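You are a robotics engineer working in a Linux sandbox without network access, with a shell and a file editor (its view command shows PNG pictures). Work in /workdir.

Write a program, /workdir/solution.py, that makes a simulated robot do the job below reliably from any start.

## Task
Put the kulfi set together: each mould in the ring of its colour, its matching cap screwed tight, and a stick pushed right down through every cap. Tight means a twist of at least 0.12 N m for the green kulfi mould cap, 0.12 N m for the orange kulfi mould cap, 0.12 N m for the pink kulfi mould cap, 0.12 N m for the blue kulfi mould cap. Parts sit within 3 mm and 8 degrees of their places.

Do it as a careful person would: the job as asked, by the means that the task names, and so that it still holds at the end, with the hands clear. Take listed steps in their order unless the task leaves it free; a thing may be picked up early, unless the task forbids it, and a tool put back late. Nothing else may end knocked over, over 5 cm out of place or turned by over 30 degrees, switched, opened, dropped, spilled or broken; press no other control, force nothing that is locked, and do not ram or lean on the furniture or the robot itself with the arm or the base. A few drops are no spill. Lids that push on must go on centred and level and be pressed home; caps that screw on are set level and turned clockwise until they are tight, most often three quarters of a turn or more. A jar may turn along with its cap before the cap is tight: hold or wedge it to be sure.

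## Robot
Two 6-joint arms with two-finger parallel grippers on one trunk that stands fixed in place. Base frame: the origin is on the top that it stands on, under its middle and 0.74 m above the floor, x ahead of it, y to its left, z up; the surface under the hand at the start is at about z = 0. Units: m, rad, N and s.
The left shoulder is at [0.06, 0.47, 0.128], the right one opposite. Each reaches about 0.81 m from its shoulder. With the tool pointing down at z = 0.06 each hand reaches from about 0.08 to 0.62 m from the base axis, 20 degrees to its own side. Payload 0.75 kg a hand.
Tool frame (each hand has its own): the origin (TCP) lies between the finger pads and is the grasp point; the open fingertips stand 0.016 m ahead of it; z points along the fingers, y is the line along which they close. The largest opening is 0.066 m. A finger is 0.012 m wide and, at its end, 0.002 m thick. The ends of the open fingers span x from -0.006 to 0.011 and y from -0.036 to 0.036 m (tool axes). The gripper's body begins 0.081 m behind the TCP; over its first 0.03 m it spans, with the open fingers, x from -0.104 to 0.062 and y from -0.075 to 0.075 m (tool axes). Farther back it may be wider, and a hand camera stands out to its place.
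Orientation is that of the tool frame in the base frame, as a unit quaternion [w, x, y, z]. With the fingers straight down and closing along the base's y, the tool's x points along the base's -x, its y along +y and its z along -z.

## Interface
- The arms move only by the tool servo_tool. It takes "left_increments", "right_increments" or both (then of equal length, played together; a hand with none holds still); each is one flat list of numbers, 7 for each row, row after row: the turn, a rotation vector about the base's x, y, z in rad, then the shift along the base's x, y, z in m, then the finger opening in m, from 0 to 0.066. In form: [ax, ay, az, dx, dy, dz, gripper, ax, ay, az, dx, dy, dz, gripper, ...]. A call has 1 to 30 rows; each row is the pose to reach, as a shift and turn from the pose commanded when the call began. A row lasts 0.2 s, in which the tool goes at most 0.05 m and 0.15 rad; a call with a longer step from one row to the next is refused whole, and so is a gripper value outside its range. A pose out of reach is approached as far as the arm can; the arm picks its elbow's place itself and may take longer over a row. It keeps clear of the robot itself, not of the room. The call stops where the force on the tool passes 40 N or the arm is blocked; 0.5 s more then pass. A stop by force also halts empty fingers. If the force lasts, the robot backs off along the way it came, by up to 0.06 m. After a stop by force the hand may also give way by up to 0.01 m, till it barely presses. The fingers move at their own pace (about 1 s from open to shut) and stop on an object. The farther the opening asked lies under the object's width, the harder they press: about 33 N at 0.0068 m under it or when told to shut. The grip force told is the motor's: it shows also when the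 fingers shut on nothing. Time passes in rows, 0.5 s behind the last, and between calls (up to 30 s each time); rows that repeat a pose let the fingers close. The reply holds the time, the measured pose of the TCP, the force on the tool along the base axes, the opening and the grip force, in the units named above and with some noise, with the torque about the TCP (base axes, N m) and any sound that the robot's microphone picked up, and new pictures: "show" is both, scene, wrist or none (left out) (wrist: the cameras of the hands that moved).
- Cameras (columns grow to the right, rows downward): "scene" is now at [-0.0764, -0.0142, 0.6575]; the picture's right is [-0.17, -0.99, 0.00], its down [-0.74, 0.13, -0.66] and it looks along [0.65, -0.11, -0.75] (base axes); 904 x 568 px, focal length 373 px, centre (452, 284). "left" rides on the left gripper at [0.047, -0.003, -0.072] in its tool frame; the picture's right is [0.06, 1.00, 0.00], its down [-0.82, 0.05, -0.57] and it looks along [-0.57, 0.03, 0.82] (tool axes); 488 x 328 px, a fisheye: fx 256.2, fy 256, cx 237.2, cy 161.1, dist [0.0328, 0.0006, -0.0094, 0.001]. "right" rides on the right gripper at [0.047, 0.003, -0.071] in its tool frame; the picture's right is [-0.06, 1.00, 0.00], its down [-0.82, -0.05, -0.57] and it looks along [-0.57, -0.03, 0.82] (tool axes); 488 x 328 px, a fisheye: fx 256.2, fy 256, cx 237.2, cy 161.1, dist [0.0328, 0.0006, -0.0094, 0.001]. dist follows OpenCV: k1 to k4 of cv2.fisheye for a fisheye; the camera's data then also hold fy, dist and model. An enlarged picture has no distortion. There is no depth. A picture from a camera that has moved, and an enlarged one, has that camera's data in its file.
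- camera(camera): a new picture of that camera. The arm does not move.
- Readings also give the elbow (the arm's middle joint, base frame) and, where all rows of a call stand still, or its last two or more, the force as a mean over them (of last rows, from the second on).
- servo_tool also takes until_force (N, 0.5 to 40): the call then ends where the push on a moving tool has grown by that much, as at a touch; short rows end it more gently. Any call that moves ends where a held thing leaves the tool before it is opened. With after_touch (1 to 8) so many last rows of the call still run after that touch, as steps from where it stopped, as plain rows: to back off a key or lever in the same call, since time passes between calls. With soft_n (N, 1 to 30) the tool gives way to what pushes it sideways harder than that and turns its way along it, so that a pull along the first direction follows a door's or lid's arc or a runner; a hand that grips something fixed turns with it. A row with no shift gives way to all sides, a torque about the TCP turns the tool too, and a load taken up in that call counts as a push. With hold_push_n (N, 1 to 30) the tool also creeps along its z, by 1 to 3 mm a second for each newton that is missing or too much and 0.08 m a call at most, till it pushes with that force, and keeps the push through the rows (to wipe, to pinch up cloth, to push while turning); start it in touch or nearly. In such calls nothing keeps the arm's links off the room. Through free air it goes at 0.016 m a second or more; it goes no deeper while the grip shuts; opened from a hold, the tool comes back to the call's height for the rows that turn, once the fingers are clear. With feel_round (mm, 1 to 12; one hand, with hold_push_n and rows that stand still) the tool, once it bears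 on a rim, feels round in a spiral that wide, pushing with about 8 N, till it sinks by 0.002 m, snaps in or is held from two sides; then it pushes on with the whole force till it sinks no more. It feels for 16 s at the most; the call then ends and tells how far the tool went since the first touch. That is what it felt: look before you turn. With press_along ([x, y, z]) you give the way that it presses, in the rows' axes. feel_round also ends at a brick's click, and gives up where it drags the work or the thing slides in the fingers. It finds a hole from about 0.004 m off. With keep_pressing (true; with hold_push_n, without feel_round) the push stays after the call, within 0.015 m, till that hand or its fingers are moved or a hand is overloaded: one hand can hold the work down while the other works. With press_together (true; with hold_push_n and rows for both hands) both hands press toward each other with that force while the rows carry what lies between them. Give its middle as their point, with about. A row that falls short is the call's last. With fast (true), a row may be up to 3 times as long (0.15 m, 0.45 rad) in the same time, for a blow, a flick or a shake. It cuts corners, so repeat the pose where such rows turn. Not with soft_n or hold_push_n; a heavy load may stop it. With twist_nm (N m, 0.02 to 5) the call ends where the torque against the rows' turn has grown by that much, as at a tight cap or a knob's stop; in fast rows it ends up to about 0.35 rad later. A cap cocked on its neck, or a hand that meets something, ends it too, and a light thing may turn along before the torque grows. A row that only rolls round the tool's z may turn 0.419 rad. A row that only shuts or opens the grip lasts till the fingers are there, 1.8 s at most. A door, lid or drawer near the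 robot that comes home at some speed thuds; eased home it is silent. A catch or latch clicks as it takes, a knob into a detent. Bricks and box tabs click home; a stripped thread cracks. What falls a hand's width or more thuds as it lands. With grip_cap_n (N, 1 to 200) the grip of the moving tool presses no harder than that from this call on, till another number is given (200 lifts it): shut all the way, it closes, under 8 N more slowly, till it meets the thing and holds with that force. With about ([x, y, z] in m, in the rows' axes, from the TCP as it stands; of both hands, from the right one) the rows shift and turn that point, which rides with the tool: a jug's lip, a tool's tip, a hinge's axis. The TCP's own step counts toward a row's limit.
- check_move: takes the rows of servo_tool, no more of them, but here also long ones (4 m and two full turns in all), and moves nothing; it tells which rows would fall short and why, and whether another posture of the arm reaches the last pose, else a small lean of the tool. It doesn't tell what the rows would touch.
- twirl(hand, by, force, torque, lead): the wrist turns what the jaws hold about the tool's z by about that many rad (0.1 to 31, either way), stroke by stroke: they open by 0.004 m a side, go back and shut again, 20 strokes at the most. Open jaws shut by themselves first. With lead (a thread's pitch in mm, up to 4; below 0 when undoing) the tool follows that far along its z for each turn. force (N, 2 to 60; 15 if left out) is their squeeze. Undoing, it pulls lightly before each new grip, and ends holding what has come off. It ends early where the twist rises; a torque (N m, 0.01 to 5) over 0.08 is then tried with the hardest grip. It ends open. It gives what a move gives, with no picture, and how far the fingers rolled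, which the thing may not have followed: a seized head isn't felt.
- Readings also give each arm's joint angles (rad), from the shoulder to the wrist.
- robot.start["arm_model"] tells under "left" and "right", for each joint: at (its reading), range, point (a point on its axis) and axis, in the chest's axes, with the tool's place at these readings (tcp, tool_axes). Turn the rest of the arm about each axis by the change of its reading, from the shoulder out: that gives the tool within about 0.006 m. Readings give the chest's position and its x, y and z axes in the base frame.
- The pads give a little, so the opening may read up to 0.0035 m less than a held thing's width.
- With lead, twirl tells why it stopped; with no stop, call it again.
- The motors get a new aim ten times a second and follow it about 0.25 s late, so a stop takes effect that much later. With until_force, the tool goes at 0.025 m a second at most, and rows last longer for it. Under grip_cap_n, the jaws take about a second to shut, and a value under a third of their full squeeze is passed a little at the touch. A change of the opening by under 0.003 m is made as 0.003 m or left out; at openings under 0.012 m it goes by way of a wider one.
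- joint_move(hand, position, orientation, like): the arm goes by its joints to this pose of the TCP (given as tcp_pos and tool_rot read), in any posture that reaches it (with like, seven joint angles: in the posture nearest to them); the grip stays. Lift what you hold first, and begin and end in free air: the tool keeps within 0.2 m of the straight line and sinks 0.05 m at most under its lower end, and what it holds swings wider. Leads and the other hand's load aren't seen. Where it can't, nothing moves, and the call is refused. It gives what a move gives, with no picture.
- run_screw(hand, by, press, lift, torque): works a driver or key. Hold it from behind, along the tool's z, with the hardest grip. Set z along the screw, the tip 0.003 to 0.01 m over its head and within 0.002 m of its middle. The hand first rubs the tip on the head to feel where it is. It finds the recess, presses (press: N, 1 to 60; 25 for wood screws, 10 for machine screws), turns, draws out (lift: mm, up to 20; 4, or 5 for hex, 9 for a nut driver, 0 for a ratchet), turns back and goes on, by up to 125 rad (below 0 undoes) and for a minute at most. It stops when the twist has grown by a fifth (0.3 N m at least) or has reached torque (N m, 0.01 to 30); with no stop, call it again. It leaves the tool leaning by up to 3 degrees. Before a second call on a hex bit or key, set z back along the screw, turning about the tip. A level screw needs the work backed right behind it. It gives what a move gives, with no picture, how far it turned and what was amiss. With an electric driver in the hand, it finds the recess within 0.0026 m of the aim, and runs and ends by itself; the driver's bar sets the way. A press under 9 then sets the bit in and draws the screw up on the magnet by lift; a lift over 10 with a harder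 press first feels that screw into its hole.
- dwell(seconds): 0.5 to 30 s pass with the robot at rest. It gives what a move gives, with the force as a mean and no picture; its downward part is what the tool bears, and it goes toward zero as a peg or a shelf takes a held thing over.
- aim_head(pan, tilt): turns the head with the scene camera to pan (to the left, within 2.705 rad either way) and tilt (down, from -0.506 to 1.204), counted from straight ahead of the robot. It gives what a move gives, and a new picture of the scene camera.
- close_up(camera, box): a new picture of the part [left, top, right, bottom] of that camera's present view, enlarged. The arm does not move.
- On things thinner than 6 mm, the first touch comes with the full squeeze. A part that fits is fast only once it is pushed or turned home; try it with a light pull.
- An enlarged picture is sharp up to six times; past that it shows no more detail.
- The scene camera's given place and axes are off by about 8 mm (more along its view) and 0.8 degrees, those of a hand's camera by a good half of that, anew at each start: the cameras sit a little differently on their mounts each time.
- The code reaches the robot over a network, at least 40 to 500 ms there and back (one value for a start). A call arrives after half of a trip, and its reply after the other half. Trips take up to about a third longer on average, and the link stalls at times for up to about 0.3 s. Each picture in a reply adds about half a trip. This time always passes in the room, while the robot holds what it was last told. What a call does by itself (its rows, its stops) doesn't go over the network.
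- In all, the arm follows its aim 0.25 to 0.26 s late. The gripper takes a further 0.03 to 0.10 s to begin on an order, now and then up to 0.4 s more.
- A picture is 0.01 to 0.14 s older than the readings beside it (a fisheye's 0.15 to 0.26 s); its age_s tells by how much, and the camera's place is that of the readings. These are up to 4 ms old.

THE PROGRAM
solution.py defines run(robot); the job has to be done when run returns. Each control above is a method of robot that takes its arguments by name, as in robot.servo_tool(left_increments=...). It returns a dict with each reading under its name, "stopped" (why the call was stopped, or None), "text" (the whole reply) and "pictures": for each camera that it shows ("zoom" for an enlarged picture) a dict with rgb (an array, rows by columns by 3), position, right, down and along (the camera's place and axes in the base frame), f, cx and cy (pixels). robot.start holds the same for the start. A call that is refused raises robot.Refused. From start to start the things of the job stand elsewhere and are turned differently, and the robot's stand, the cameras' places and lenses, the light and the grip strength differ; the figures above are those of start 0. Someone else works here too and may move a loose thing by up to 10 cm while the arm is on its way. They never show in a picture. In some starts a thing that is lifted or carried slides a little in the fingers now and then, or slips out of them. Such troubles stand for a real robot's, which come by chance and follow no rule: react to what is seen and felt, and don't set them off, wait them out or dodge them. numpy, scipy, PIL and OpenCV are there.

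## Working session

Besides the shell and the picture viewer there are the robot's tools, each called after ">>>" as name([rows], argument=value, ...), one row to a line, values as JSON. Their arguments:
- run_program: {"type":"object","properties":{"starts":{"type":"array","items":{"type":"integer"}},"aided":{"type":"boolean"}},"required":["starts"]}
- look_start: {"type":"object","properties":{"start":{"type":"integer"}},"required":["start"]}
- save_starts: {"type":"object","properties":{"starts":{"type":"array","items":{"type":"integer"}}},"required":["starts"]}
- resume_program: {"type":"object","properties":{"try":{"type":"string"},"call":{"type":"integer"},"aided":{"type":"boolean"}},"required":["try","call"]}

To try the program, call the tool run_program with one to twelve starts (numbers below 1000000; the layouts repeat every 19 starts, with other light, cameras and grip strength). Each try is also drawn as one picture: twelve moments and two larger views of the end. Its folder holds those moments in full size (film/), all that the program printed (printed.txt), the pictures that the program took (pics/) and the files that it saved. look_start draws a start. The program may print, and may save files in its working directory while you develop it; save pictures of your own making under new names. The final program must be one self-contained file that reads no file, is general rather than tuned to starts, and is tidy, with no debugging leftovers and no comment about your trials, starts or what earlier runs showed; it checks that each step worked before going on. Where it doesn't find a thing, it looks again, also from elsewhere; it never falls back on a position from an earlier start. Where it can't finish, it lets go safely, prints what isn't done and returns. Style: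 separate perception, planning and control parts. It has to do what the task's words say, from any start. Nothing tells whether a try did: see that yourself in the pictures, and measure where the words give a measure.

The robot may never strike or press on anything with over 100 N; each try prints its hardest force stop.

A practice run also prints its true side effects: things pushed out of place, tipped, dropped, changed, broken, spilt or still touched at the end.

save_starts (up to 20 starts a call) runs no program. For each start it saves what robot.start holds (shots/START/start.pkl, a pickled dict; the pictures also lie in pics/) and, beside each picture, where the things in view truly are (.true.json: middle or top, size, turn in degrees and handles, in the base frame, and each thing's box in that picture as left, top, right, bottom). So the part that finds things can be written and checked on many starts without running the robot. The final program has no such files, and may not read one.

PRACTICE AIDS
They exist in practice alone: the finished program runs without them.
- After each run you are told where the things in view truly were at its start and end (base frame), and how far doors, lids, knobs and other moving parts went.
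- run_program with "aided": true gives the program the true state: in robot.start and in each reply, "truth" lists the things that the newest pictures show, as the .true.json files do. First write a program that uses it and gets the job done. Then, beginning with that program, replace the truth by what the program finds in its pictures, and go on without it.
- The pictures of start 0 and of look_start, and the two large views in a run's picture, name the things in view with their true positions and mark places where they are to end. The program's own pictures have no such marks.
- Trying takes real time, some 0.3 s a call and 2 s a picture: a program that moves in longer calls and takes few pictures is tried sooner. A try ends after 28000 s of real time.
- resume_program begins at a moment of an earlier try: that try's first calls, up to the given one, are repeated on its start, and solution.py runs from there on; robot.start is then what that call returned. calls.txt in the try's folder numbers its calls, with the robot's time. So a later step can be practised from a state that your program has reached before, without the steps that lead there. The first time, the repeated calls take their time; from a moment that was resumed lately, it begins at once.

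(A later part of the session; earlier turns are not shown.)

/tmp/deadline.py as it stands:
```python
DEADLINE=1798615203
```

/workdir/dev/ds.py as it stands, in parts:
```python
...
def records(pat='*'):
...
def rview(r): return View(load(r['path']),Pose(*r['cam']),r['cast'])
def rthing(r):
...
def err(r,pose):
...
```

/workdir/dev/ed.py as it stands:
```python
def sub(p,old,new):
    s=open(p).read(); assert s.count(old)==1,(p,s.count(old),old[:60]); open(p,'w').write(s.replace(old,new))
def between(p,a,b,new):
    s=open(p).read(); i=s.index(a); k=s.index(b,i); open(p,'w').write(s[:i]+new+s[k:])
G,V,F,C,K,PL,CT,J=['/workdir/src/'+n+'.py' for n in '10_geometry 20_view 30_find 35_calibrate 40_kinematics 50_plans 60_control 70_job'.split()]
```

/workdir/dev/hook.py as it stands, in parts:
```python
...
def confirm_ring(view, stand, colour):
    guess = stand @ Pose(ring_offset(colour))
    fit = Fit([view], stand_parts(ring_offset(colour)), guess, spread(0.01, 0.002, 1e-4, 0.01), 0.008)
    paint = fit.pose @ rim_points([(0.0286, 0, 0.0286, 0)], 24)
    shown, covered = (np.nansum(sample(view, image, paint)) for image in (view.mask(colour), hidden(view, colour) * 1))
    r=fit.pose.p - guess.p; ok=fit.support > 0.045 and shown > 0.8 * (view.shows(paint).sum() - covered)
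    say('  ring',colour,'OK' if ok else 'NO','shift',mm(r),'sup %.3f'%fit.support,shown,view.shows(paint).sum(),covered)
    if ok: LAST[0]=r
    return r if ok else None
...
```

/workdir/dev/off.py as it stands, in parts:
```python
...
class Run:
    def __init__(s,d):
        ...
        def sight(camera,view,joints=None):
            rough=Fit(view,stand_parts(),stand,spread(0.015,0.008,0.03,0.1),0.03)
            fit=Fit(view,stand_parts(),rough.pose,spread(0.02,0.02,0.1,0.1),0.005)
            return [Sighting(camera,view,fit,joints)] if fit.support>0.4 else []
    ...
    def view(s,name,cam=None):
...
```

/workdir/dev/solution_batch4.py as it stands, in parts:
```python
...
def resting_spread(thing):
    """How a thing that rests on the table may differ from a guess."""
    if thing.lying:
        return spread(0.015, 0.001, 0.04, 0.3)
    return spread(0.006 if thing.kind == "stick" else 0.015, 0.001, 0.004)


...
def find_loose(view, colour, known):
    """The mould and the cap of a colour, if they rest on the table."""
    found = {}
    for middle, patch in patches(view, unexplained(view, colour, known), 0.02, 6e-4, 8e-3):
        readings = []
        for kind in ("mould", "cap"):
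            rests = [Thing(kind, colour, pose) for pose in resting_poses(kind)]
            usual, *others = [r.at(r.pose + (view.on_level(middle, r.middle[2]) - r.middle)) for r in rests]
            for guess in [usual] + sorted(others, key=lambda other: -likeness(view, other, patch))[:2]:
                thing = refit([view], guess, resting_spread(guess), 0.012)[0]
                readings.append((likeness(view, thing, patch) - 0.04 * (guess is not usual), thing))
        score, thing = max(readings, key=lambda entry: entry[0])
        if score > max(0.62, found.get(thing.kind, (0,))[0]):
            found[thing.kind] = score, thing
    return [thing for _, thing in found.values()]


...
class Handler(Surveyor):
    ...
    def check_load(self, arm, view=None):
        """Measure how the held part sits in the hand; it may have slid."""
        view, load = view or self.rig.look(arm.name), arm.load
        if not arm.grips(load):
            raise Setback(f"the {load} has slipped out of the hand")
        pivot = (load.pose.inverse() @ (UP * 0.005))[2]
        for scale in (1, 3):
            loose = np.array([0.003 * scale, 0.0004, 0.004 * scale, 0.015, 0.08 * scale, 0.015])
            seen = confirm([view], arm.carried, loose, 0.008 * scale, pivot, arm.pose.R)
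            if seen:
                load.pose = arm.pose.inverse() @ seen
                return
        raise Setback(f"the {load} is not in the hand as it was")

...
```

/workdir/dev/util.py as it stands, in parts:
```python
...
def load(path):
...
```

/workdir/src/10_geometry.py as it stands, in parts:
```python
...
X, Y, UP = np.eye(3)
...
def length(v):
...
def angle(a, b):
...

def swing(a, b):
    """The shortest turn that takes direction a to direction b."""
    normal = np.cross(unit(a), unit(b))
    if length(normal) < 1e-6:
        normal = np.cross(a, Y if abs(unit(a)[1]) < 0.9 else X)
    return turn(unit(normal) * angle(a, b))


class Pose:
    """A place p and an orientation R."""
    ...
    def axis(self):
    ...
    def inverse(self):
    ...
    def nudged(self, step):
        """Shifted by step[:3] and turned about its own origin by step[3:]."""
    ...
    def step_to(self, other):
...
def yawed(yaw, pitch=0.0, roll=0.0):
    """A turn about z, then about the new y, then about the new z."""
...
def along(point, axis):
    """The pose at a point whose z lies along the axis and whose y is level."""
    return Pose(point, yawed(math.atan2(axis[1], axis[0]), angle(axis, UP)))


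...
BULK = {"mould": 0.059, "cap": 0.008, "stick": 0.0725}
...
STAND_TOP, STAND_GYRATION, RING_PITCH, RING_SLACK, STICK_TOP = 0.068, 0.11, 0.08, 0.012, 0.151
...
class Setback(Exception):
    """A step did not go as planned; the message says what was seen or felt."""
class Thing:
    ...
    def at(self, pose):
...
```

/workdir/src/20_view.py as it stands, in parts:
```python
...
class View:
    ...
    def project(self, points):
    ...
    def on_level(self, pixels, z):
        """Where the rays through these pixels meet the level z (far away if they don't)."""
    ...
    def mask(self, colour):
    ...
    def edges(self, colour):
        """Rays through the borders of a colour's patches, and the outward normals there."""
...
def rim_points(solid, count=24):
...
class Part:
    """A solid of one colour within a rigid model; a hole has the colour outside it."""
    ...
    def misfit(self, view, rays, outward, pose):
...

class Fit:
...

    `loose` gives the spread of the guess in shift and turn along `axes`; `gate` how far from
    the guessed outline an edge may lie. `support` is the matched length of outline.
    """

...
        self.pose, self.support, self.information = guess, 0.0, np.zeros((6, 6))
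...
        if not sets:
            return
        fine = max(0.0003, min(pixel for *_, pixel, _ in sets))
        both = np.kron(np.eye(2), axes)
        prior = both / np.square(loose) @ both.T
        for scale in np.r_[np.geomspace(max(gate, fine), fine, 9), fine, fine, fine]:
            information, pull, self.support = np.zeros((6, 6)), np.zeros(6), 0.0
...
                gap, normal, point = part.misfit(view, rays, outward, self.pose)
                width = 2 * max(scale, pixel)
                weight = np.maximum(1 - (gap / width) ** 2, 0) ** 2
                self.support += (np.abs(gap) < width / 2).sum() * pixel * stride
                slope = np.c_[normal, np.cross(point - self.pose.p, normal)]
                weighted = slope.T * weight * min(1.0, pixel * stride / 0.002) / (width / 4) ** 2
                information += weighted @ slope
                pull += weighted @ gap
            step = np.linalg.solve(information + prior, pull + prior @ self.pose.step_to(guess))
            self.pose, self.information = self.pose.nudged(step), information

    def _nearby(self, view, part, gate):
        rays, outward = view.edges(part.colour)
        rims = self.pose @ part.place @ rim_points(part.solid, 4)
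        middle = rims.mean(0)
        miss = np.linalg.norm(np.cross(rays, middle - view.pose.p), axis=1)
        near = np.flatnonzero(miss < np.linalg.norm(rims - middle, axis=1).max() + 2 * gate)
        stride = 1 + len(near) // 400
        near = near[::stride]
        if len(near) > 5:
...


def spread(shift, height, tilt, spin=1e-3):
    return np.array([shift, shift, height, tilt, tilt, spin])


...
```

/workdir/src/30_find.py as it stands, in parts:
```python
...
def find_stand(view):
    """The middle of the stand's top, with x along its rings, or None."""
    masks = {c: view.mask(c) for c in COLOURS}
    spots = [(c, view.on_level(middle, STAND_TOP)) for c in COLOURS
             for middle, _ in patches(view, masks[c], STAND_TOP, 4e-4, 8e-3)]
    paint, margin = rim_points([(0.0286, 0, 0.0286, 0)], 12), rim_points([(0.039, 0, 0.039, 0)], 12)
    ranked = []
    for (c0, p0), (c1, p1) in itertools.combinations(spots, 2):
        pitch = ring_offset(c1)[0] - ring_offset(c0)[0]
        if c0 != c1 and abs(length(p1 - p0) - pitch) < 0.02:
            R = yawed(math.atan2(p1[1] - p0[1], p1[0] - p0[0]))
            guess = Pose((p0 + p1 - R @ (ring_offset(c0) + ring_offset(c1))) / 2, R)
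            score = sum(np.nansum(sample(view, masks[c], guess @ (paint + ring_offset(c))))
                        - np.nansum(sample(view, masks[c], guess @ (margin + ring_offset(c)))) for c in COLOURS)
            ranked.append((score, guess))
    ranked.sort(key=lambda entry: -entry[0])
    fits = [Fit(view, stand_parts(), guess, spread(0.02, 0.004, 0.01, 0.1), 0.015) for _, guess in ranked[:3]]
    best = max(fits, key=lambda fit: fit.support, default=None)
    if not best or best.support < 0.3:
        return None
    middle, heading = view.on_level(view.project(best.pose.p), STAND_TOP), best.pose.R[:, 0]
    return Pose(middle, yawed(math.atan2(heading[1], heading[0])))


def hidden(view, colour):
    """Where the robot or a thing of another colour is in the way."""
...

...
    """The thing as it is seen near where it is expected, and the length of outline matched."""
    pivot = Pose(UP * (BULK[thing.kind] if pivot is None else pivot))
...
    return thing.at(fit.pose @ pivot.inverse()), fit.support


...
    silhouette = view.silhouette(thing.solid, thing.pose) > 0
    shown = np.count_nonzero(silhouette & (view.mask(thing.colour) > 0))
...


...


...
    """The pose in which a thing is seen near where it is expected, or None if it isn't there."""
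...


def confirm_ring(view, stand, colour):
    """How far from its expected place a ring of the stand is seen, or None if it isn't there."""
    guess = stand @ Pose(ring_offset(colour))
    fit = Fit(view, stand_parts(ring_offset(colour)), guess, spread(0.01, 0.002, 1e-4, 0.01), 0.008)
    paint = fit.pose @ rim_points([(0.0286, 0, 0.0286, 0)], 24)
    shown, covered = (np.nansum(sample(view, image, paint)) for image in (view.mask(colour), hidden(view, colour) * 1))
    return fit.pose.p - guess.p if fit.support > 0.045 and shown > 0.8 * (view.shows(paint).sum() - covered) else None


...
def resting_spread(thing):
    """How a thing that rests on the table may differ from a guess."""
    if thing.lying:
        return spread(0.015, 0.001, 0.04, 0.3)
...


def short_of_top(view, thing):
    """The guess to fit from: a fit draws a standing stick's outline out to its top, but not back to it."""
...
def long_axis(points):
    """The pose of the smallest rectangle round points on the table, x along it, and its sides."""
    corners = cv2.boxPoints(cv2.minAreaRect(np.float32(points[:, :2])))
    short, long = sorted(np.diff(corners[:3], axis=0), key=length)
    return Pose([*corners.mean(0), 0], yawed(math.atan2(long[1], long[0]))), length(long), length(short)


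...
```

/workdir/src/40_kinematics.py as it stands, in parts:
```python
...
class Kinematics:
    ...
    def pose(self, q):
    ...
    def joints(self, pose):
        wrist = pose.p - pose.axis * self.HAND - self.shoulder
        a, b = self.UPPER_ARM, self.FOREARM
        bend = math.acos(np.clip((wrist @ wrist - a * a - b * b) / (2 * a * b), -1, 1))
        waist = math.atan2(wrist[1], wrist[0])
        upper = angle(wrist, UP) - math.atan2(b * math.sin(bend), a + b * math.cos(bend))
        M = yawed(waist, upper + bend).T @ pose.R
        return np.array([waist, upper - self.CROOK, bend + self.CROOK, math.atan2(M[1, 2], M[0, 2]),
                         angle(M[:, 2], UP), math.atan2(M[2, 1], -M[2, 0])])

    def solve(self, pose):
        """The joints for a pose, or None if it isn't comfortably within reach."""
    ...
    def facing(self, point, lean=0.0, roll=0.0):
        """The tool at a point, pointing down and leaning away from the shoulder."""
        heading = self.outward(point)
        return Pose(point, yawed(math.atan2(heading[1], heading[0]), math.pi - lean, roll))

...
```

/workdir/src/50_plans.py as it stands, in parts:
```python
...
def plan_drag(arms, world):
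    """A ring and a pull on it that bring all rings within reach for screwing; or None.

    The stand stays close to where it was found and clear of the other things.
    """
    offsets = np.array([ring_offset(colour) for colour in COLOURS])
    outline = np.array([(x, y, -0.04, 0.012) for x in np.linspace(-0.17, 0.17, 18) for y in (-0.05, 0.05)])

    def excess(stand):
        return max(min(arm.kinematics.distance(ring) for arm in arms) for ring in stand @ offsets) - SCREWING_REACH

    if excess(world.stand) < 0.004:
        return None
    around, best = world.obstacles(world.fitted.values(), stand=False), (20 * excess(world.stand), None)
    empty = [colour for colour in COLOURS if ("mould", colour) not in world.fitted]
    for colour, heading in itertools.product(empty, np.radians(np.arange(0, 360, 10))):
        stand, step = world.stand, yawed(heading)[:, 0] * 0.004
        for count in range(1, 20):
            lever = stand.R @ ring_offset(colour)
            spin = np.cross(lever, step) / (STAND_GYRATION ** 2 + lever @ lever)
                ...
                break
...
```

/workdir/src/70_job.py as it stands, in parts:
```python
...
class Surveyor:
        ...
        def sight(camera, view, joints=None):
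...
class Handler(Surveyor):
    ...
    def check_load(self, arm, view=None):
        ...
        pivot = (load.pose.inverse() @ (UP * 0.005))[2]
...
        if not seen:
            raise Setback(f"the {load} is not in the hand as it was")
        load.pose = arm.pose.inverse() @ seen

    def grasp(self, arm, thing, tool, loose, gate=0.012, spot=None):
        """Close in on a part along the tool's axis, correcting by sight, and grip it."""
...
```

```bash
cd /workdir && cat /tmp/collect.log | tail -n +19; pgrep -fa collect.py | head -3; cat > /tmp/e.py <<'EOF'
exec(open('/workdir/dev/ed.py').read())
between(F,'def refit(','def confirm_ring(','''def refit(view, thing, loose, gate, pivot=None, axes=np.eye(3)):
    """The thing as it is seen near where it is expected, and the length of outline matched."""
    pivot = Pose(UP * (BULK[thing.kind] if pivot is None else pivot))
    fit = Fit(view, [Part(thing.colour, thing.solid, pivot.inverse())], thing.pose @ pivot, loose, gate, axes)
    return thing.at(fit.pose @ pivot.inverse()), fit.support


def filling(view, thing):
    """The share of a thing's silhouette that has its colour, where nothing else is in the way."""
    silhouette = view.silhouette(thing.solid, thing.pose) > 0
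    shown = np.count_nonzero(silhouette & (view.mask(thing.colour) > 0))
    return shown / max(np.count_nonzero(silhouette & ~hidden(view, thing.colour)), 1)


def second_guesses(view, thing, loose, gate, pivot, axes):
    """Fits that allow for much more: a mould may have swung any way, the others only somewhat."""
    yield refit(view, thing, 3 * loose, 2 * gate, pivot, axes)
    if thing.kind == "mould":
        middle = Pose(UP * BULK["mould"])
        for tilt, way in itertools.product((0.7, 1.4), np.arange(6) * math.pi / 3):
            swung = thing.pose @ middle @ Pose(R=yawed(way + tilt, tilt, -way - tilt)) @ middle.inverse()
            yield refit(view, thing.at(swung), spread(0.03, 0.03, 0.5, 0.5), 0.03)


def confirm(view, thing, loose, gate, pivot=None, axes=np.eye(3)):
    """The pose in which a thing is seen near where it is expected, or None if it isn't there."""
    seen, support = refit(view, thing, loose, gate, pivot, axes)
    fits = [(1.3 * support, seen)] if support > 0.025 and filling(view, seen) > 0.65 else []
    if not fits or support < 0.11:
        fits += [(support, seen) for seen, support in second_guesses(view, thing, loose, gate, pivot, axes)
                 if support > 0.04 and filling(view, seen) > 0.85]
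    return max(fits, key=lambda fit: fit[0])[1].pose if fits else None


''')
sub(F,'return spread(0.006 if thing.kind == "stick" else 0.015, 0.001, 0.004)','return spread(0.006, 0.001, 0.03) if thing.kind == "stick" else spread(0.015, 0.001, 0.004)')
import re
for p in (F,J):
    s=open(p).read(); s=s.replace('Fit([view],','Fit(view,').replace('refit([view],','refit(view,').replace('confirm([view],','confirm(view,'); open(p,'w').write(s)
between(V,'class Fit:','def spread(','''class Fit:
    """Fits a rigid model of coloured parts to the colour edges in a view.

    `loose` gives the spread of the guess in shift and turn along `axes`; `gate` how far from
    the guessed outline an edge may lie. `support` is the matched length of outline.
    """

    def __init__(self, view, parts, guess, loose, gate, axes=np.eye(3)):
        self.pose, self.support, self.information = guess, 0.0, np.zeros((6, 6))
        sets = [edges for part in parts for edges in self._nearby(view, part, gate)]
        if not sets:
            return
        fine = max(0.0003, min(pixel for *_, pixel, _ in sets))
        both = np.kron(np.eye(2), axes)
        prior = both / np.square(loose) @ both.T
        for scale in np.r_[np.geomspace(max(gate, fine), fine, 9), fine, fine, fine]:
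            information, pull, self.support = np.zeros((6, 6)), np.zeros(6), 0.0
            for part, rays, outward, pixel, stride in sets:
                gap, normal, point = part.misfit(view, rays, outward, self.pose)
                width = 2 * max(scale, pixel)
                weight = np.maximum(1 - (gap / width) ** 2, 0) ** 2
                self.support += (np.abs(gap) < width / 2).sum() * pixel * stride
                slope = np.c_[normal, np.cross(point - self.pose.p, normal)]
                weighted = slope.T * weight * min(1.0, pixel * stride / 0.002) / (width / 4) ** 2
                information += weighted @ slope
                pull += weighted @ gap
            step = np.linalg.solve(information + prior, pull + prior @ self.pose.step_to(guess))
            self.pose, self.information = self.pose.nudged(step), information

    def _nearby(self, view, part, gate):
        rays, outward = view.edges(part.colour)
        rims = self.pose @ part.place @ rim_points(part.solid, 4)
        middle = rims.mean(0)
        miss = np.linalg.norm(np.cross(rays, middle - view.pose.p), axis=1)
        near = np.flatnonzero(miss < np.linalg.norm(rims - middle, axis=1).max() + 2 * gate)
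        stride = 1 + len(near) // 400
        near = near[::stride]
        if len(near) > 5:
            yield part, rays[near], outward[near], length(middle - view.pose.p) / view.focal[0], stride


''')
between(J,'        for scale in (1, 3):','    def grasp(','''        loose = np.array([0.003, 0.0004, 0.004, 0.015, 0.08, 0.015])
        seen = confirm(view, arm.carried, loose, 0.008, pivot, arm.pose.R)
        if not seen:
            raise Setback(f"the {load} is not in the hand as it was")
        load.pose = arm.pose.inverse() @ seen

''')
EOF
python /tmp/e.py; sed -i 's/Fit(\[view\],/Fit(view,/' dev/off.py; cat > dev/q3.py <<'EOF'
exec(open('/workdir/dev/ds.py').read())
part,parts=int(sys.argv[2]),int(sys.argv[3]); out=[]
for i,r in enumerate(records(sys.argv[1])):
    if i%parts!=part or (len(sys.argv)>4 and r['kind'] not in sys.argv[4]): continue
    v=rview(r); t=rthing(r); loose=r['loose']; t0=time.time()
    if r['caller']=='check_load' and r['gate']>0.01: continue
    if r['caller']=='grasp':
        if r['gate']==0.012: loose=resting_spread(t)
        t=short_of_top(v,t) if r['run'][:3]=='032' or 1 else t
    n=confirm(v,t,loose,r['gate'],r['pivot'],r['axes']); r['new']=n and (n.p,n.R); r['dt']=time.time()-t0; out.append(r)
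pickle.dump(out,open(f'/tmp/q3_{part}.pkl','wb'))
EOF
cat > dev/q4.py <<'EOF'
exec(open('/workdir/dev/ds.py').read())
R=sorted((r for p in (0,1) for r in pickle.load(open(f'/tmp/q3_{p}.pkl','rb'))),key=lambda r:(r['kind'],r['run'],r['call'])); n=0; CH=[]
for r in R:
    o,w=(r[k] and Pose(*r[k]) for k in ('old','new'))
    if not o and not w: continue
    b=UP*BULK[r['kind']]
    if bool(o)!=bool(w) or length(o@b-w@b)>0.003 or angle(o.axis,w.axis)>0.06:
        n+=1; CH.append(r); print(len(CH)-1,r['run'],r['call'],r['kind'],r['caller'],'old',err(r,o),'new',err(r,w))
print(n,'of',len(R),'time mean',np.mean([r['dt'] for r in R]),'max',max(r['dt'] for r in R)); pickle.dump(CH,open('/tmp/changed.pkl','wb'))
EOF
ls /tmp/ds | wc -l
```

```text
/workdir/runs/028_start93 79 721 721
9969 xargs -P 2 -n 1 python dev/collect.py
20
```

```bash
cd /workdir && kill 9969; export OMP_NUM_THREADS=1 OPENBLAS_NUM_THREADS=1; (python dev/q3.py '0[23][28]*' 0 2 & python dev/q3.py '0[23][28]*' 1 2; wait); python dev/q4.py; tail -3 /tmp/collect.log
```

```text
0 028_start80 354 cap grasp old None new ([1.6, -1.3, -1.7], 0, 0)
1 028_start90 317 cap grasp old None new ([1.8, -1.8, -3.3], 0, 0)
2 032_start133 194 mould grasp old None new ([-2.6, 2.2, -1.9], 134, 134)
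3 032_start133 206 mould grasp old ([14.6, -9.2, -27.1], 81, 134) new ([-1.3, 1.7, -1.7], 135, 134)
4 032_start133 209 mould grasp old ([8.9, -15.7, -27.4], 84, 134) new ([-1.6, 1.2, -1.3], 133, 134)
5 032_start133 218 mould check_load old ([-10.4, 2.3, -9.6], 79, 100) new ([-2.1, -0.4, -1.0], 100, 100)
6 032_start133 222 mould check_load old ([-12.7, -7.7, 1.2], 3, 26) new ([-3.0, 2.2, -2.7], 27, 26)
7 032_start133 807 mould grasp old ([-20.7, -22.3, -22.9], 0, 85) new ([-2.0, 2.8, -1.9], 83, 85)
8 032_start133 810 mould grasp old ([-18.2, -23.2, -21.7], 0, 85) new ([-0.4, -0.0, 4.8], 77, 85)
9 032_start133 839 mould grasp old ([-29.6, 18.3, -32.7], 0, 108) new ([-2.7, 1.9, 3.7], 86, 108)
10 032_start133 842 mould grasp old ([-28.7, 15.0, -33.1], 0, 108) new ([-0.6, -1.4, 1.7], 83, 108)
11 032_start133 851 mould check_load old ([-8.0, -4.3, -21.6], 11, 82) new ([-2.1, 4.7, -2.4], 81, 82)
12 032_start133 855 mould check_load old None new ([-1.9, 0.9, -2.3], 71, 72)
13 032_start133 862 mould check_load old None new ([-1.6, 2.8, -2.4], 69, 70)
14 032_start133 889 mould check_load old ([-4.2, 6.1, -7.1], 64, 87) new ([-3.1, 0.6, -2.6], 87, 87)
15 032_start133 894 mould grasp old ([-12.3, -18.7, 3.5], 68, 87) new ([-0.2, 3.2, -0.7], 87, 87)
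16 032_start133 897 mould grasp old ([-13.6, -15.6, -0.8], 68, 87) new ([0.2, 3.2, -0.8], 86, 87)
17 028_start80 684 stick grasp old ([6.2, -2.5, -2.1], 2, 2) new ([4.1, 0.3, -1.6], 1, 2)
18 028_start80 715 stick grasp old ([2.6, -0.3, 0.2], 2, 2) new ([4.5, 5.2, -0.7], 4, 2)
19 028_start80 718 stick grasp old ([2.2, 0.0, -0.1], 2, 2) new ([4.0, 5.4, -0.5], 5, 2)
20 028_start81 612 stick grasp old ([-3.4, -0.5, -0.4], 2, 2) new ([-1.1, -4.1, -1.2], 1, 2)
21 028_start81 615 stick grasp old ([-3.5, -1.1, -1.6], 2, 2) new ([-0.8, -4.2, -1.0], 2, 2)
22 028_start81 681 stick grasp old ([-0.3, -2.2, -0.5], 1, 2) new ([-1.9, 0.4, -0.8], 3, 2)
23 028_start81 717 stick grasp old ([3.5, -1.2, 0.5], 3, 5) new ([1.3, 3.7, 0.3], 7, 5)
24 028_start81 720 stick grasp old ([2.4, -1.2, 1.0], 3, 5) new ([1.1, 4.7, -0.2], 7, 5)
25 028_start82 619 stick grasp old ([-4.2, -3.7, 0.0], 1, 2) new ([-1.5, 1.7, -1.0], 4, 2)
26 028_start82 622 stick grasp old ([-4.9, -3.3, -0.1], 2, 2) new ([-1.9, 2.4, -1.1], 4, 2)
27 028_start82 653 stick grasp old ([-3.2, -3.4, -1.6], 1, 2) new ([-4.5, -0.5, -1.2], 2, 2)
28 028_start82 656 stick grasp old ([-3.0, -3.2, -3.0], 1, 2) new ([-6.0, 3.1, -2.0], 6, 2)
29 028_start82 686 stick grasp old ([-4.0, -1.6, -0.3], 1, 2) new ([-2.2, 3.1, -1.0], 4, 2)
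30 028_start82 689 stick grasp old ([-4.1, -0.8, -1.6], 2, 2) new ([-2.2, 3.1, -1.3], 5, 2)
31 028_start82 727 stick grasp old ([-4.2, -2.1, -1.3], 2, 2) new ([-2.2, 5.1, -1.4], 6, 2)
32 028_start83 570 stick grasp old ([7.7, 0.3, -1.7], 1, 2) new ([9.5, -2.0, -0.9], 3, 2)
33 028_start83 607 stick grasp old ([4.4, 1.4, -0.3], 2, 2) new ([6.8, 6.4, -0.9], 4, 2)
34 028_start83 644 stick grasp old ([5.4, 2.5, -0.6], 1, 2) new ([7.0, 8.2, -1.2], 5, 2)
35 028_start83 647 stick grasp old ([5.4, 1.9, -0.5], 1, 2) new ([7.0, 9.1, -1.7], 5, 2)
36 028_start83 679 stick grasp old ([4.9, 1.8, -0.1], 2, 2) new ([6.9, 8.3, -0.6], 5, 2)
37 028_start83 682 stick grasp old ([4.7, 1.9, -0.2], 2, 2) new ([6.4, 9.2, -1.1], 5, 2)
38 028_start84 652 stick grasp old ([-5.5, 0.4, -0.8], 2, 2) new ([-5.3, -2.7, -0.8], 1, 2)
39 028_start84 689 stick grasp old ([-2.9, -5.7, -0.6], 1, 2) new ([-5.8, 4.4, -1.4], 8, 2)
40 028_start84 692 stick grasp old ([-4.0, -2.7, -3.3], 2, 2) new ([-4.9, 1.8, -1.8], 5, 2)
41 028_start84 731 stick grasp old ([-4.1, -3.3, -1.6], 1, 0) new ([-4.1, 1.4, -0.8], 3, 0)
42 028_start84 734 stick grasp old ([-4.2, -2.4, -4.0], 1, 0) new ([-4.2, 1.6, -2.7], 3, 0)
43 028_start84 765 stick grasp old ([-5.2, -3.0, -2.0], 1, 1) new ([-3.9, 0.3, -1.3], 4, 1)
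44 028_start84 768 stick grasp old ([-4.3, -0.4, -5.5], 1, 1) new ([-2.9, 2.8, -3.9], 5, 1)
45 028_start85 566 stick grasp old ([-7.5, -2.2, 0.1], 2, 2) new ([-4.1, 5.0, -0.7], 6, 2)
46 028_start85 569 stick grasp old ([-7.2, -1.2, -0.9], 2, 2) new ([-5.4, 2.9, -2.5], 6, 2)
47 028_start85 598 stick grasp old ([-7.6, -2.5, 0.2], 2, 2) new ([-5.0, 4.1, -1.0], 4, 2)
48 028_start85 601 stick grasp old ([-7.8, -2.6, -0.2], 3, 2) new ([-4.5, 4.9, -1.2], 5, 2)
49 028_start85 638 stick grasp old ([-7.4, -1.5, 0.3], 2, 2) new ([-3.8, 3.6, -0.8], 4, 2)
50 028_start85 641 stick grasp old ([-7.9, -1.3, -0.5], 2, 2) new ([-3.7, 4.5, -0.5], 5, 2)
51 028_start85 672 stick grasp old ([-7.4, -1.5, 0.0], 2, 2) new ([-4.9, 4.7, -1.1], 5, 2)
52 028_start85 675 stick grasp old ([-7.4, -0.9, -1.2], 2, 2) new ([-5.0, 5.8, -1.2], 5, 2)
53 028_start86 543 stick grasp old ([-2.4, -2.7, -0.0], 2, 2) new ([2.2, 4.8, -1.0], 5, 2)
54 028_start86 546 stick grasp old ([-2.2, -2.3, -0.7], 2, 2) new ([2.1, 4.6, -0.7], 6, 2)
55 028_start86 577 stick grasp old ([-2.2, -2.9, -0.0], 2, 2) new ([1.3, 2.5, -1.0], 4, 2)
56 028_start86 580 stick grasp old ([-1.9, -2.8, -1.0], 3, 2) new ([1.6, 3.4, -1.5], 4, 2)
57 028_start86 741 stick grasp old ([-1.0, -0.7, -0.8], 2, 2) new ([0.8, 3.0, -1.2], 4, 2)
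58 028_start86 744 stick grasp old ([-0.6, -0.1, -2.0], 2, 2) new ([0.5, 4.3, -1.4], 5, 2)
59 028_start87 606 stick grasp old ([1.3, -4.9, -1.3], 1, 2) new ([-1.9, 2.4, -1.1], 6, 2)
60 028_start87 609 stick grasp old ([1.0, -4.9, -2.3], 1, 2) new ([-1.9, 1.2, -1.8], 5, 2)
61 028_start87 641 stick grasp old ([-0.0, -2.5, 0.3], 1, 2) new ([1.9, 1.4, -0.9], 4, 2)
62 028_start87 644 stick grasp old ([-0.8, -3.0, 0.4], 2, 2) new ([2.3, 1.9, -0.4], 5, 2)
63 028_start87 674 stick grasp old ([0.8, -2.8, -0.9], 2, 2) new ([1.7, 2.5, -1.0], 5, 2)
64 028_start87 677 stick grasp old ([0.6, -2.0, -2.6], 2, 2) new ([1.7, 3.2, -1.7], 5, 2)
65 028_start89 645 stick grasp old ([-4.7, -4.1, 0.8], 2, 2) new ([0.4, 1.8, -0.6], 5, 2)
66 028_start89 648 stick grasp old ([-5.4, -3.4, 0.7], 2, 2) new ([-0.3, 2.2, 0.4], 6, 2)
67 028_start89 679 stick grasp old ([-2.8, -5.0, -0.8], 1, 2) new ([-4.6, 2.0, -1.0], 5, 2)
68 028_start89 682 stick grasp old ([-3.2, -4.7, -1.9], 1, 2) new ([-4.6, 0.8, -1.3], 5, 2)
69 028_start89 716 stick grasp old ([-3.7, -3.2, -1.0], 1, 2) new ([-2.6, 2.0, -1.7], 5, 2)
70 028_start89 719 stick grasp old ([-3.6, 0.1, -4.3], 2, 2) new ([-2.4, 4.0, -3.1], 5, 2)
71 028_start90 692 stick grasp old ([2.9, -1.9, 0.3], 2, 2) new ([4.7, 3.1, -0.5], 4, 2)
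72 028_start90 695 stick grasp old ([2.7, -1.4, 0.1], 2, 2) new ([5.0, 4.2, -0.0], 5, 2)
73 028_start90 730 stick grasp old ([2.5, 0.7, -1.2], 2, 2) new ([5.4, 5.0, -0.4], 5, 2)
74 028_start90 760 stick grasp old ([3.9, 0.8, -0.2], 2, 2) new ([5.7, 3.7, -0.2], 4, 2)
75 028_start90 763 stick grasp old ([3.2, 0.6, -0.3], 2, 2) new ([5.3, 4.7, -0.7], 5, 2)
76 028_start92 532 stick grasp old ([-0.9, -2.0, -1.4], 2, 2) new ([0.3, -5.7, -0.7], 2, 2)
77 028_start92 535 stick grasp old ([-0.5, -3.2, -3.0], 1, 2) new ([0.6, -6.5, -1.7], 3, 2)
78 028_start92 569 stick grasp old ([-4.4, -4.1, -0.4], 1, 2) new ([1.0, 1.2, -1.2], 5, 2)
79 028_start92 572 stick grasp old ([-4.0, -3.4, -1.4], 2, 2) new ([-0.0, 0.5, -1.4], 4, 2)
80 028_start92 602 stick grasp old ([-2.3, -1.7, -1.0], 1, 2) new ([0.7, 0.7, -0.7], 4, 2)
81 028_start92 605 stick grasp old ([-1.8, -1.1, -2.8], 2, 2) new ([0.6, 0.6, -1.7], 4, 2)
82 028_start93 550 stick grasp old ([-0.9, 0.0, -0.4], 1, 2) new ([1.0, -3.3, -0.4], 3, 2)
83 028_start93 587 stick grasp old ([-1.5, -2.5, 0.3], 1, 2) new ([1.8, 2.8, -0.7], 4, 2)
84 028_start93 590 stick grasp old ([-1.8, -2.1, 0.1], 2, 2) new ([1.7, 3.0, -0.4], 5, 2)
85 028_start93 628 stick grasp old ([-1.4, -0.8, 0.1], 1, 2) new ([1.4, 3.1, -0.6], 4, 2)
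86 028_start93 631 stick grasp old ([-1.6, -0.5, -0.4], 2, 2) new ([1.6, 3.8, -0.7], 5, 2)
87 032_start132 658 stick grasp old ([-3.7, -4.4, -0.7], 1, 2) new ([-4.9, -0.4, -0.5], 3, 2)
88 032_start132 661 stick grasp old ([-3.8, -3.6, -2.8], 1, 2) new ([-5.5, 2.8, -2.1], 5, 2)
89 032_start132 695 stick grasp old ([-3.0, -3.5, -1.2], 0, 2) new ([-4.7, 3.0, -1.1], 6, 2)
90 032_start132 698 stick grasp old ([-3.6, -2.8, -3.3], 0, 2) new ([-4.6, 1.6, -2.5], 4, 2)
91 032_start132 739 stick grasp old ([-4.4, -1.6, -1.4], 1, 2) new ([-4.0, 2.3, -1.7], 3, 2)
92 032_start132 742 stick grasp old ([-4.1, 0.0, -3.8], 2, 2) new ([-3.5, 3.4, -3.4], 3, 2)
93 032_start133 657 stick grasp old ([-2.1, -0.6, -0.6], 1, 2) new ([-2.2, 5.5, -1.1], 5, 2)
94 032_start133 660 stick grasp old ([-2.1, -0.6, -1.7], 1, 2) new ([-2.0, 6.5, -1.5], 6, 2)
95 032_start133 693 stick grasp old ([-1.1, 1.8, -1.4], 2, 2) new ([2.2, 2.9, -1.1], 4, 2)
96 032_start133 696 stick grasp old ([-0.5, 2.2, -2.7], 2, 2) new ([2.3, 3.1, -1.5], 4, 2)
97 032_start133 773 stick grasp old ([-3.2, 1.6, -1.0], 2, 2) new ([-3.0, -2.3, -0.6], 2, 2)
98 032_start135 673 stick grasp old ([-1.2, -3.9, -0.6], 2, 2) new ([-0.9, -8.7, -0.6], 2, 2)
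99 032_start135 676 stick grasp old ([-1.3, -4.7, -1.8], 2, 2) new ([-0.9, -8.2, -0.9], 2, 2)
100 032_start135 709 stick grasp old ([-2.2, -3.7, -0.9], 3, 2) new ([-1.6, -7.6, -1.2], 1, 2)
101 032_start135 712 stick grasp old ([-1.8, -4.7, -1.5], 3, 2) new ([-1.4, -7.8, -1.1], 1, 2)
102 032_start137 673 stick grasp old ([1.9, -0.7, -1.2], 1, 2) new ([5.3, -3.7, -0.8], 3, 2)
103 032_start137 715 stick grasp old ([2.4, -1.0, -1.5], 1, 2) new ([4.8, -3.0, -0.8], 3, 2)
104 032_start137 718 stick grasp old ([3.3, -2.1, -2.9], 1, 2) new ([5.5, -3.8, -1.8], 3, 2)
105 032_start137 785 stick grasp old ([1.8, -1.5, 0.2], 2, 2) new ([3.5, 3.8, -0.6], 4, 2)
106 032_start137 788 stick grasp old ([1.3, -1.0, -0.7], 2, 2) new ([2.7, 2.4, -0.4], 3, 2)
107 032_start139 708 stick grasp old ([-1.4, -4.3, -2.0], 1, 2) new ([-3.8, -0.3, -1.2], 4, 2)
108 032_start139 729 stick grasp old ([-4.0, -3.1, -0.3], 1, 2) new ([-1.2, 2.2, -0.7], 5, 2)
109 032_start139 732 stick grasp old ([-4.2, -2.4, -1.5], 2, 2) new ([-1.2, 2.4, -0.8], 5, 2)
110 032_start139 762 stick grasp old ([-3.8, -2.7, 0.2], 1, 2) new ([-0.9, 1.8, -0.6], 4, 2)
111 032_start139 765 stick grasp old ([-3.9, -2.3, -0.7], 2, 2) new ([-0.8, 1.9, -0.8], 5, 2)
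112 032_start139 797 stick grasp old ([-3.0, -2.2, -0.5], 1, 2) new ([-1.5, 4.0, -1.0], 6, 2)
113 032_start139 800 stick grasp old ([-3.1, -1.9, -1.8], 2, 2) new ([-1.9, 4.1, -1.8], 6, 2)
114 032_start141 671 stick grasp old ([-5.3, -1.0, -1.8], 2, 2) new ([-4.8, -4.0, -1.2], 2, 2)
115 032_start141 704 stick grasp old ([-3.3, -3.8, -1.8], 1, 2) new ([-4.3, 2.4, -1.3], 6, 2)
116 032_start141 707 stick grasp old ([-3.9, -1.9, -3.2], 1, 2) new ([-5.4, 6.1, -2.2], 8, 2)
117 032_start141 739 stick grasp old ([-3.2, -2.4, -1.1], 2, 2) new ([-0.2, -0.6, -0.8], 4, 2)
118 032_start141 742 stick grasp old ([-2.7, -2.2, -2.4], 2, 2) new ([0.2, -0.3, -1.9], 4, 2)
119 032_start141 780 stick grasp old ([-4.6, -3.3, -1.9], 2, 2) new ([-3.4, 1.8, -1.6], 6, 2)
120 032_start141 783 stick grasp old ([-3.9, -0.7, -5.2], 2, 2) new ([-2.6, 2.8, -3.9], 5, 2)
121 032_start143 638 stick grasp old ([-1.0, -3.4, 0.2], 2, 2) new None
122 032_start143 641 stick grasp old ([-1.4, -2.8, -0.4], 2, 2) new ([-6.5, -7.3, -0.5], 4, 2)
123 032_start143 690 stick check_load old None new ([0.4, -1.5, 0.5], 45, 45)
124 032_start143 733 stick grasp old ([-0.8, -2.5, -0.5], 2, 2) new ([1.8, 2.4, -0.7], 3, 2)
125 032_start143 736 stick grasp old ([-1.0, -2.8, -0.8], 2, 2) new ([2.2, 3.8, -1.4], 5, 2)
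126 032_start143 770 stick grasp old ([-0.3, -1.8, 0.0], 2, 2) new ([2.4, 2.7, -0.9], 3, 2)
127 032_start143 773 stick grasp old ([-0.7, -1.7, -0.1], 2, 2) new ([2.6, 3.8, -0.8], 4, 2)
128 032_start143 804 stick grasp old ([0.4, -2.5, -0.2], 1, 2) new ([1.9, 3.6, -1.0], 5, 2)
129 032_start143 807 stick grasp old ([0.3, -1.8, -1.4], 2, 2) new ([1.8, 3.7, -0.7], 5, 2)
130 032_start145 603 stick grasp old ([0.1, -2.5, 0.9], 1, 4) new ([-4.3, -3.2, 0.3], 4, 4)
131 032_start145 641 stick grasp old ([0.6, -4.5, 0.8], 1, 4) new ([-1.6, -7.1, 0.1], 3, 4)
132 032_start145 684 stick grasp old None new ([0.3, 1.5, -0.1], 3, 4)
133 032_start145 695 stick grasp old None new ([0.5, 1.1, -0.0], 3, 4)
134 032_start145 706 stick grasp old ([-1.7, -1.4, -0.8], 3, 3) new ([-0.3, 1.7, -1.1], 6, 3)
135 032_start145 747 stick grasp old None new ([-4.0, -0.3, -0.2], 6, 4)
136 032_start145 758 stick grasp old ([1.7, -4.6, 1.1], 1, 4) new ([-3.1, -1.5, -0.1], 5, 4)
137 032_start145 761 stick grasp old ([1.3, -4.6, 1.8], 2, 4) new ([-1.9, -3.0, 0.4], 4, 4)
138 of 1708 time mean 0.16036084747984483 max 3.580599308013916
/workdir/runs/028_start93 79 721 721
mismatch at 803 aim_head
/workdir/runs/027_start19 101 802 802
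```

```bash
cd /workdir && cat > /tmp/e.py <<'EOF'
exec(open('/workdir/dev/ed.py').read())
between(F,'def refit(','def filling(','''def refit(view, thing, loose, gate, pivot=None, axes=None):
    """The thing as it is seen near where it is expected, and the length of outline matched.

    Unless other axes are given, those of `loose` are level, with x along the line of sight.
    """
    pivot = Pose(UP * (BULK[thing.kind] if pivot is None else pivot))
    axes = yawed(heading(thing.middle - view.pose.p)) if axes is None else axes
    fit = Fit(view, [Part(thing.colour, thing.solid, pivot.inverse())], thing.pose @ pivot, loose, gate, axes)
    return thing.at(fit.pose @ pivot.inverse()), fit.support


''')
sub(F,'def confirm(view, thing, loose, gate, pivot=None, axes=np.eye(3)):','def confirm(view, thing, loose, gate, pivot=None, axes=None):')
sub(F,'''    return spread(0.006, 0.001, 0.03) if thing.kind == "stick" else spread(0.015, 0.001, 0.004)''',
'''    if thing.kind == "stick":
        return np.array([0.006, 0.006, 0.001, 0.03, 0.004, 0.001])  # only a sideways lean shows
    return spread(0.015, 0.001, 0.004)''')
sub(G,'''def swing(a, b):''','''def heading(v):
    return math.atan2(v[1], v[0])


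def swing(a, b):''')
sub(G,'yawed(math.atan2(axis[1], axis[0]), angle(axis, UP))','yawed(heading(axis), angle(axis, UP))')
sub(F,'yawed(math.atan2(p1[1] - p0[1], p1[0] - p0[0]))','yawed(heading(p1 - p0))')
sub(F,'''    middle, heading = view.on_level(view.project(best.pose.p), STAND_TOP), best.pose.R[:, 0]
    return Pose(middle, yawed(math.atan2(heading[1], heading[0])))''','''    return Pose(view.on_level(view.project(best.pose.p), STAND_TOP), yawed(heading(best.pose.R[:, 0])))''')
sub(F,'yawed(math.atan2(long[1], long[0]))','yawed(heading(long))')
sub(K,'waist = math.atan2(wrist[1], wrist[0])','waist = heading(wrist)')
sub(K,'''        heading = self.outward(point)
        return Pose(point, yawed(math.atan2(heading[1], heading[0]), math.pi - lean, roll))''','''        return Pose(point, yawed(heading(self.outward(point)), math.pi - lean, roll))''')
sub(PL,'for colour, heading in itertools.product(empty','for colour, way in itertools.product(empty')
sub(PL,'yawed(heading)[:, 0]','yawed(way)[:, 0]')
EOF
python /tmp/e.py; grep -n "heading\|atan2" src/*.py | cut -c1-150; sed -i "s/n=confirm(v,t,loose,r\['gate'\],r\['pivot'\],r\['axes'\])/n=confirm(v,t,loose,r['gate'],r['pivot'],r['axes'] if r['caller']=='check_load' else None)/" dev/q3.py; export OMP_NUM_THREADS=1 OPENBLAS_NUM_THREADS=1; (python dev/q3.py '0[23][28]*' 0 2 stick & python dev/q3.py '0[23][28]*' 1 2 stick; wait); python dev/q4.py
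```

```text
src/10_geometry.py:42:def heading(v):
src/10_geometry.py:43:    return math.atan2(v[1], v[0])
src/10_geometry.py:93:    return Pose(point, yawed(heading(axis), angle(axis, UP)))
src/30_find.py:36:            R = yawed(heading(p1 - p0))
src/30_find.py:46:    return Pose(view.on_level(view.project(best.pose.p), STAND_TOP), yawed(heading(best.pose.R[:, 0])))
src/30_find.py:69:    axes = yawed(heading(thing.middle - view.pose.p)) if axes is None else axes
src/30_find.py:197:    return Pose([*corners.mean(0), 0], yawed(heading(long))), length(long), length(short)
src/40_kinematics.py:15:    UPPER_ARM, CROOK, FOREARM, HAND = math.hypot(0.0595, 0.3), math.atan2(0.0595, 0.3), 0.3, 0.2
src/40_kinematics.py:40:        waist = heading(wrist)
src/40_kinematics.py:41:        upper = angle(wrist, UP) - math.atan2(b * math.sin(bend), a + b * math.cos(bend))
src/40_kinematics.py:43:        return np.array([waist, upper - self.CROOK, bend + self.CROOK, math.atan2(M[1, 2], M[0, 2]),
src/40_kinematics.py:44:                         angle(M[:, 2], UP), math.atan2(M[2, 1], -M[2, 0])])
src/40_kinematics.py:61:        return Pose(point, yawed(heading(self.outward(point)), math.pi - lean, roll))
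0 028_start81 717 stick grasp old ([3.5, -1.2, 0.5], 3, 5) new ([-0.3, 0.5, 0.2], 5, 5)
1 028_start81 720 stick grasp old ([2.4, -1.2, 1.0], 3, 5) new ([-0.6, 0.4, 0.2], 5, 5)
2 032_start143 638 stick grasp old ([-1.0, -3.4, 0.2], 2, 2) new None
3 032_start143 641 stick grasp old ([-1.4, -2.8, -0.4], 2, 2) new ([-6.6, -7.5, -0.6], 4, 2)
4 032_start143 690 stick check_load old None new ([0.4, -1.5, 0.5], 45, 45)
5 032_start145 603 stick grasp old ([0.1, -2.5, 0.9], 1, 4) new ([-3.3, -1.0, 0.1], 4, 4)
6 032_start145 641 stick grasp old ([0.6, -4.5, 0.8], 1, 4) new ([-1.6, -7.3, -0.6], 3, 4)
7 032_start145 684 stick grasp old None new ([0.5, 1.8, -0.9], 3, 4)
8 032_start145 695 stick grasp old None new ([0.6, 1.4, -1.0], 3, 4)
9 032_start145 747 stick grasp old None new ([-1.6, -5.0, -0.8], 5, 4)
10 032_start145 758 stick grasp old ([1.7, -4.6, 1.1], 1, 4) new ([-1.4, -4.7, -0.4], 4, 4)
11 032_start145 761 stick grasp old ([1.3, -4.6, 1.8], 2, 4) new ([-1.2, -4.5, 0.0], 4, 4)
12 of 451 time mean 0.05620896578363727 max 0.1460099220275879
```

```bash
cd /workdir && ls && ls src dev && wc -l src/* && cat mk.sh batch.sh
```

```text
__pycache__
batch.sh
dev
mk.sh
mont.py
pics
runs
shots
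solution.py
src
src_bak_ctx4
src_bak_ctx5
src_bak_ctx7
src_bak_ctx8
src_bak_ctx9
start0
v
dev:
a1.py
a2.py
a3.py
a4.py
b1.py
c1.py
c2.py
c3.py
c4.py
c5.py
c6.py
c7.py
cal.pkl
collect.py
cx.py
d1.py
ds.py
e1.py
e10.py
e11.py
e12.py
e13.py
e14.py
e15.py
e2.py
e3.py
e4.py
e5.py
e6.py
e7.py
e8.py
e9.py
ed.py
f1.py
f2.py
f3.py
f4.py
g1.py
g2.py
g3.py
g4.py
h1.py
h2.py
h3.py
h4.py
hook.py
k1.py
k2.py
k3.py
k4.py
k5.py
k6.py
k7.py
k8.py
k9.py
kin.py
lib0.py
lib1.py
m1.py
map_body.py
mc.py
mc2.py
off.py
q1.py
q2.py
q3.py
q4.py
replay.py
s.py
slips.py
solution_batch4.py
stats.py
t1.py
util.py
vis0.py
w.py

src:
10_geometry.py
20_view.py
30_find.py
35_calibrate.py
40_kinematics.py
50_plans.py
60_control.py
70_job.py
90_run.py
  160 src/10_geometry.py
  220 src/20_view.py
  311 src/30_find.py
   41 src/35_calibrate.py
  255 src/40_kinematics.py
  305 src/50_plans.py
  220 src/60_control.py
  565 src/70_job.py
   14 src/90_run.py
 2091 total
#!/bin/bash
# usage: mk.sh [dev files...]  -> solution.py
cd /workdir; cat src/*.py "$@" > solution.py; python -m py_compile solution.py && wc -l solution.py
#!/bin/bash
# usage: batch.sh minutes [dev files] -> solution.py with logging and a wall-clock limit
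cd /workdir; m=$1; shift; echo "DEADLINE=$(( $(date +%s) + m*60 ))" > /tmp/deadline.py; ./mk.sh dev/hook.py /tmp/deadline.py "$@"
```

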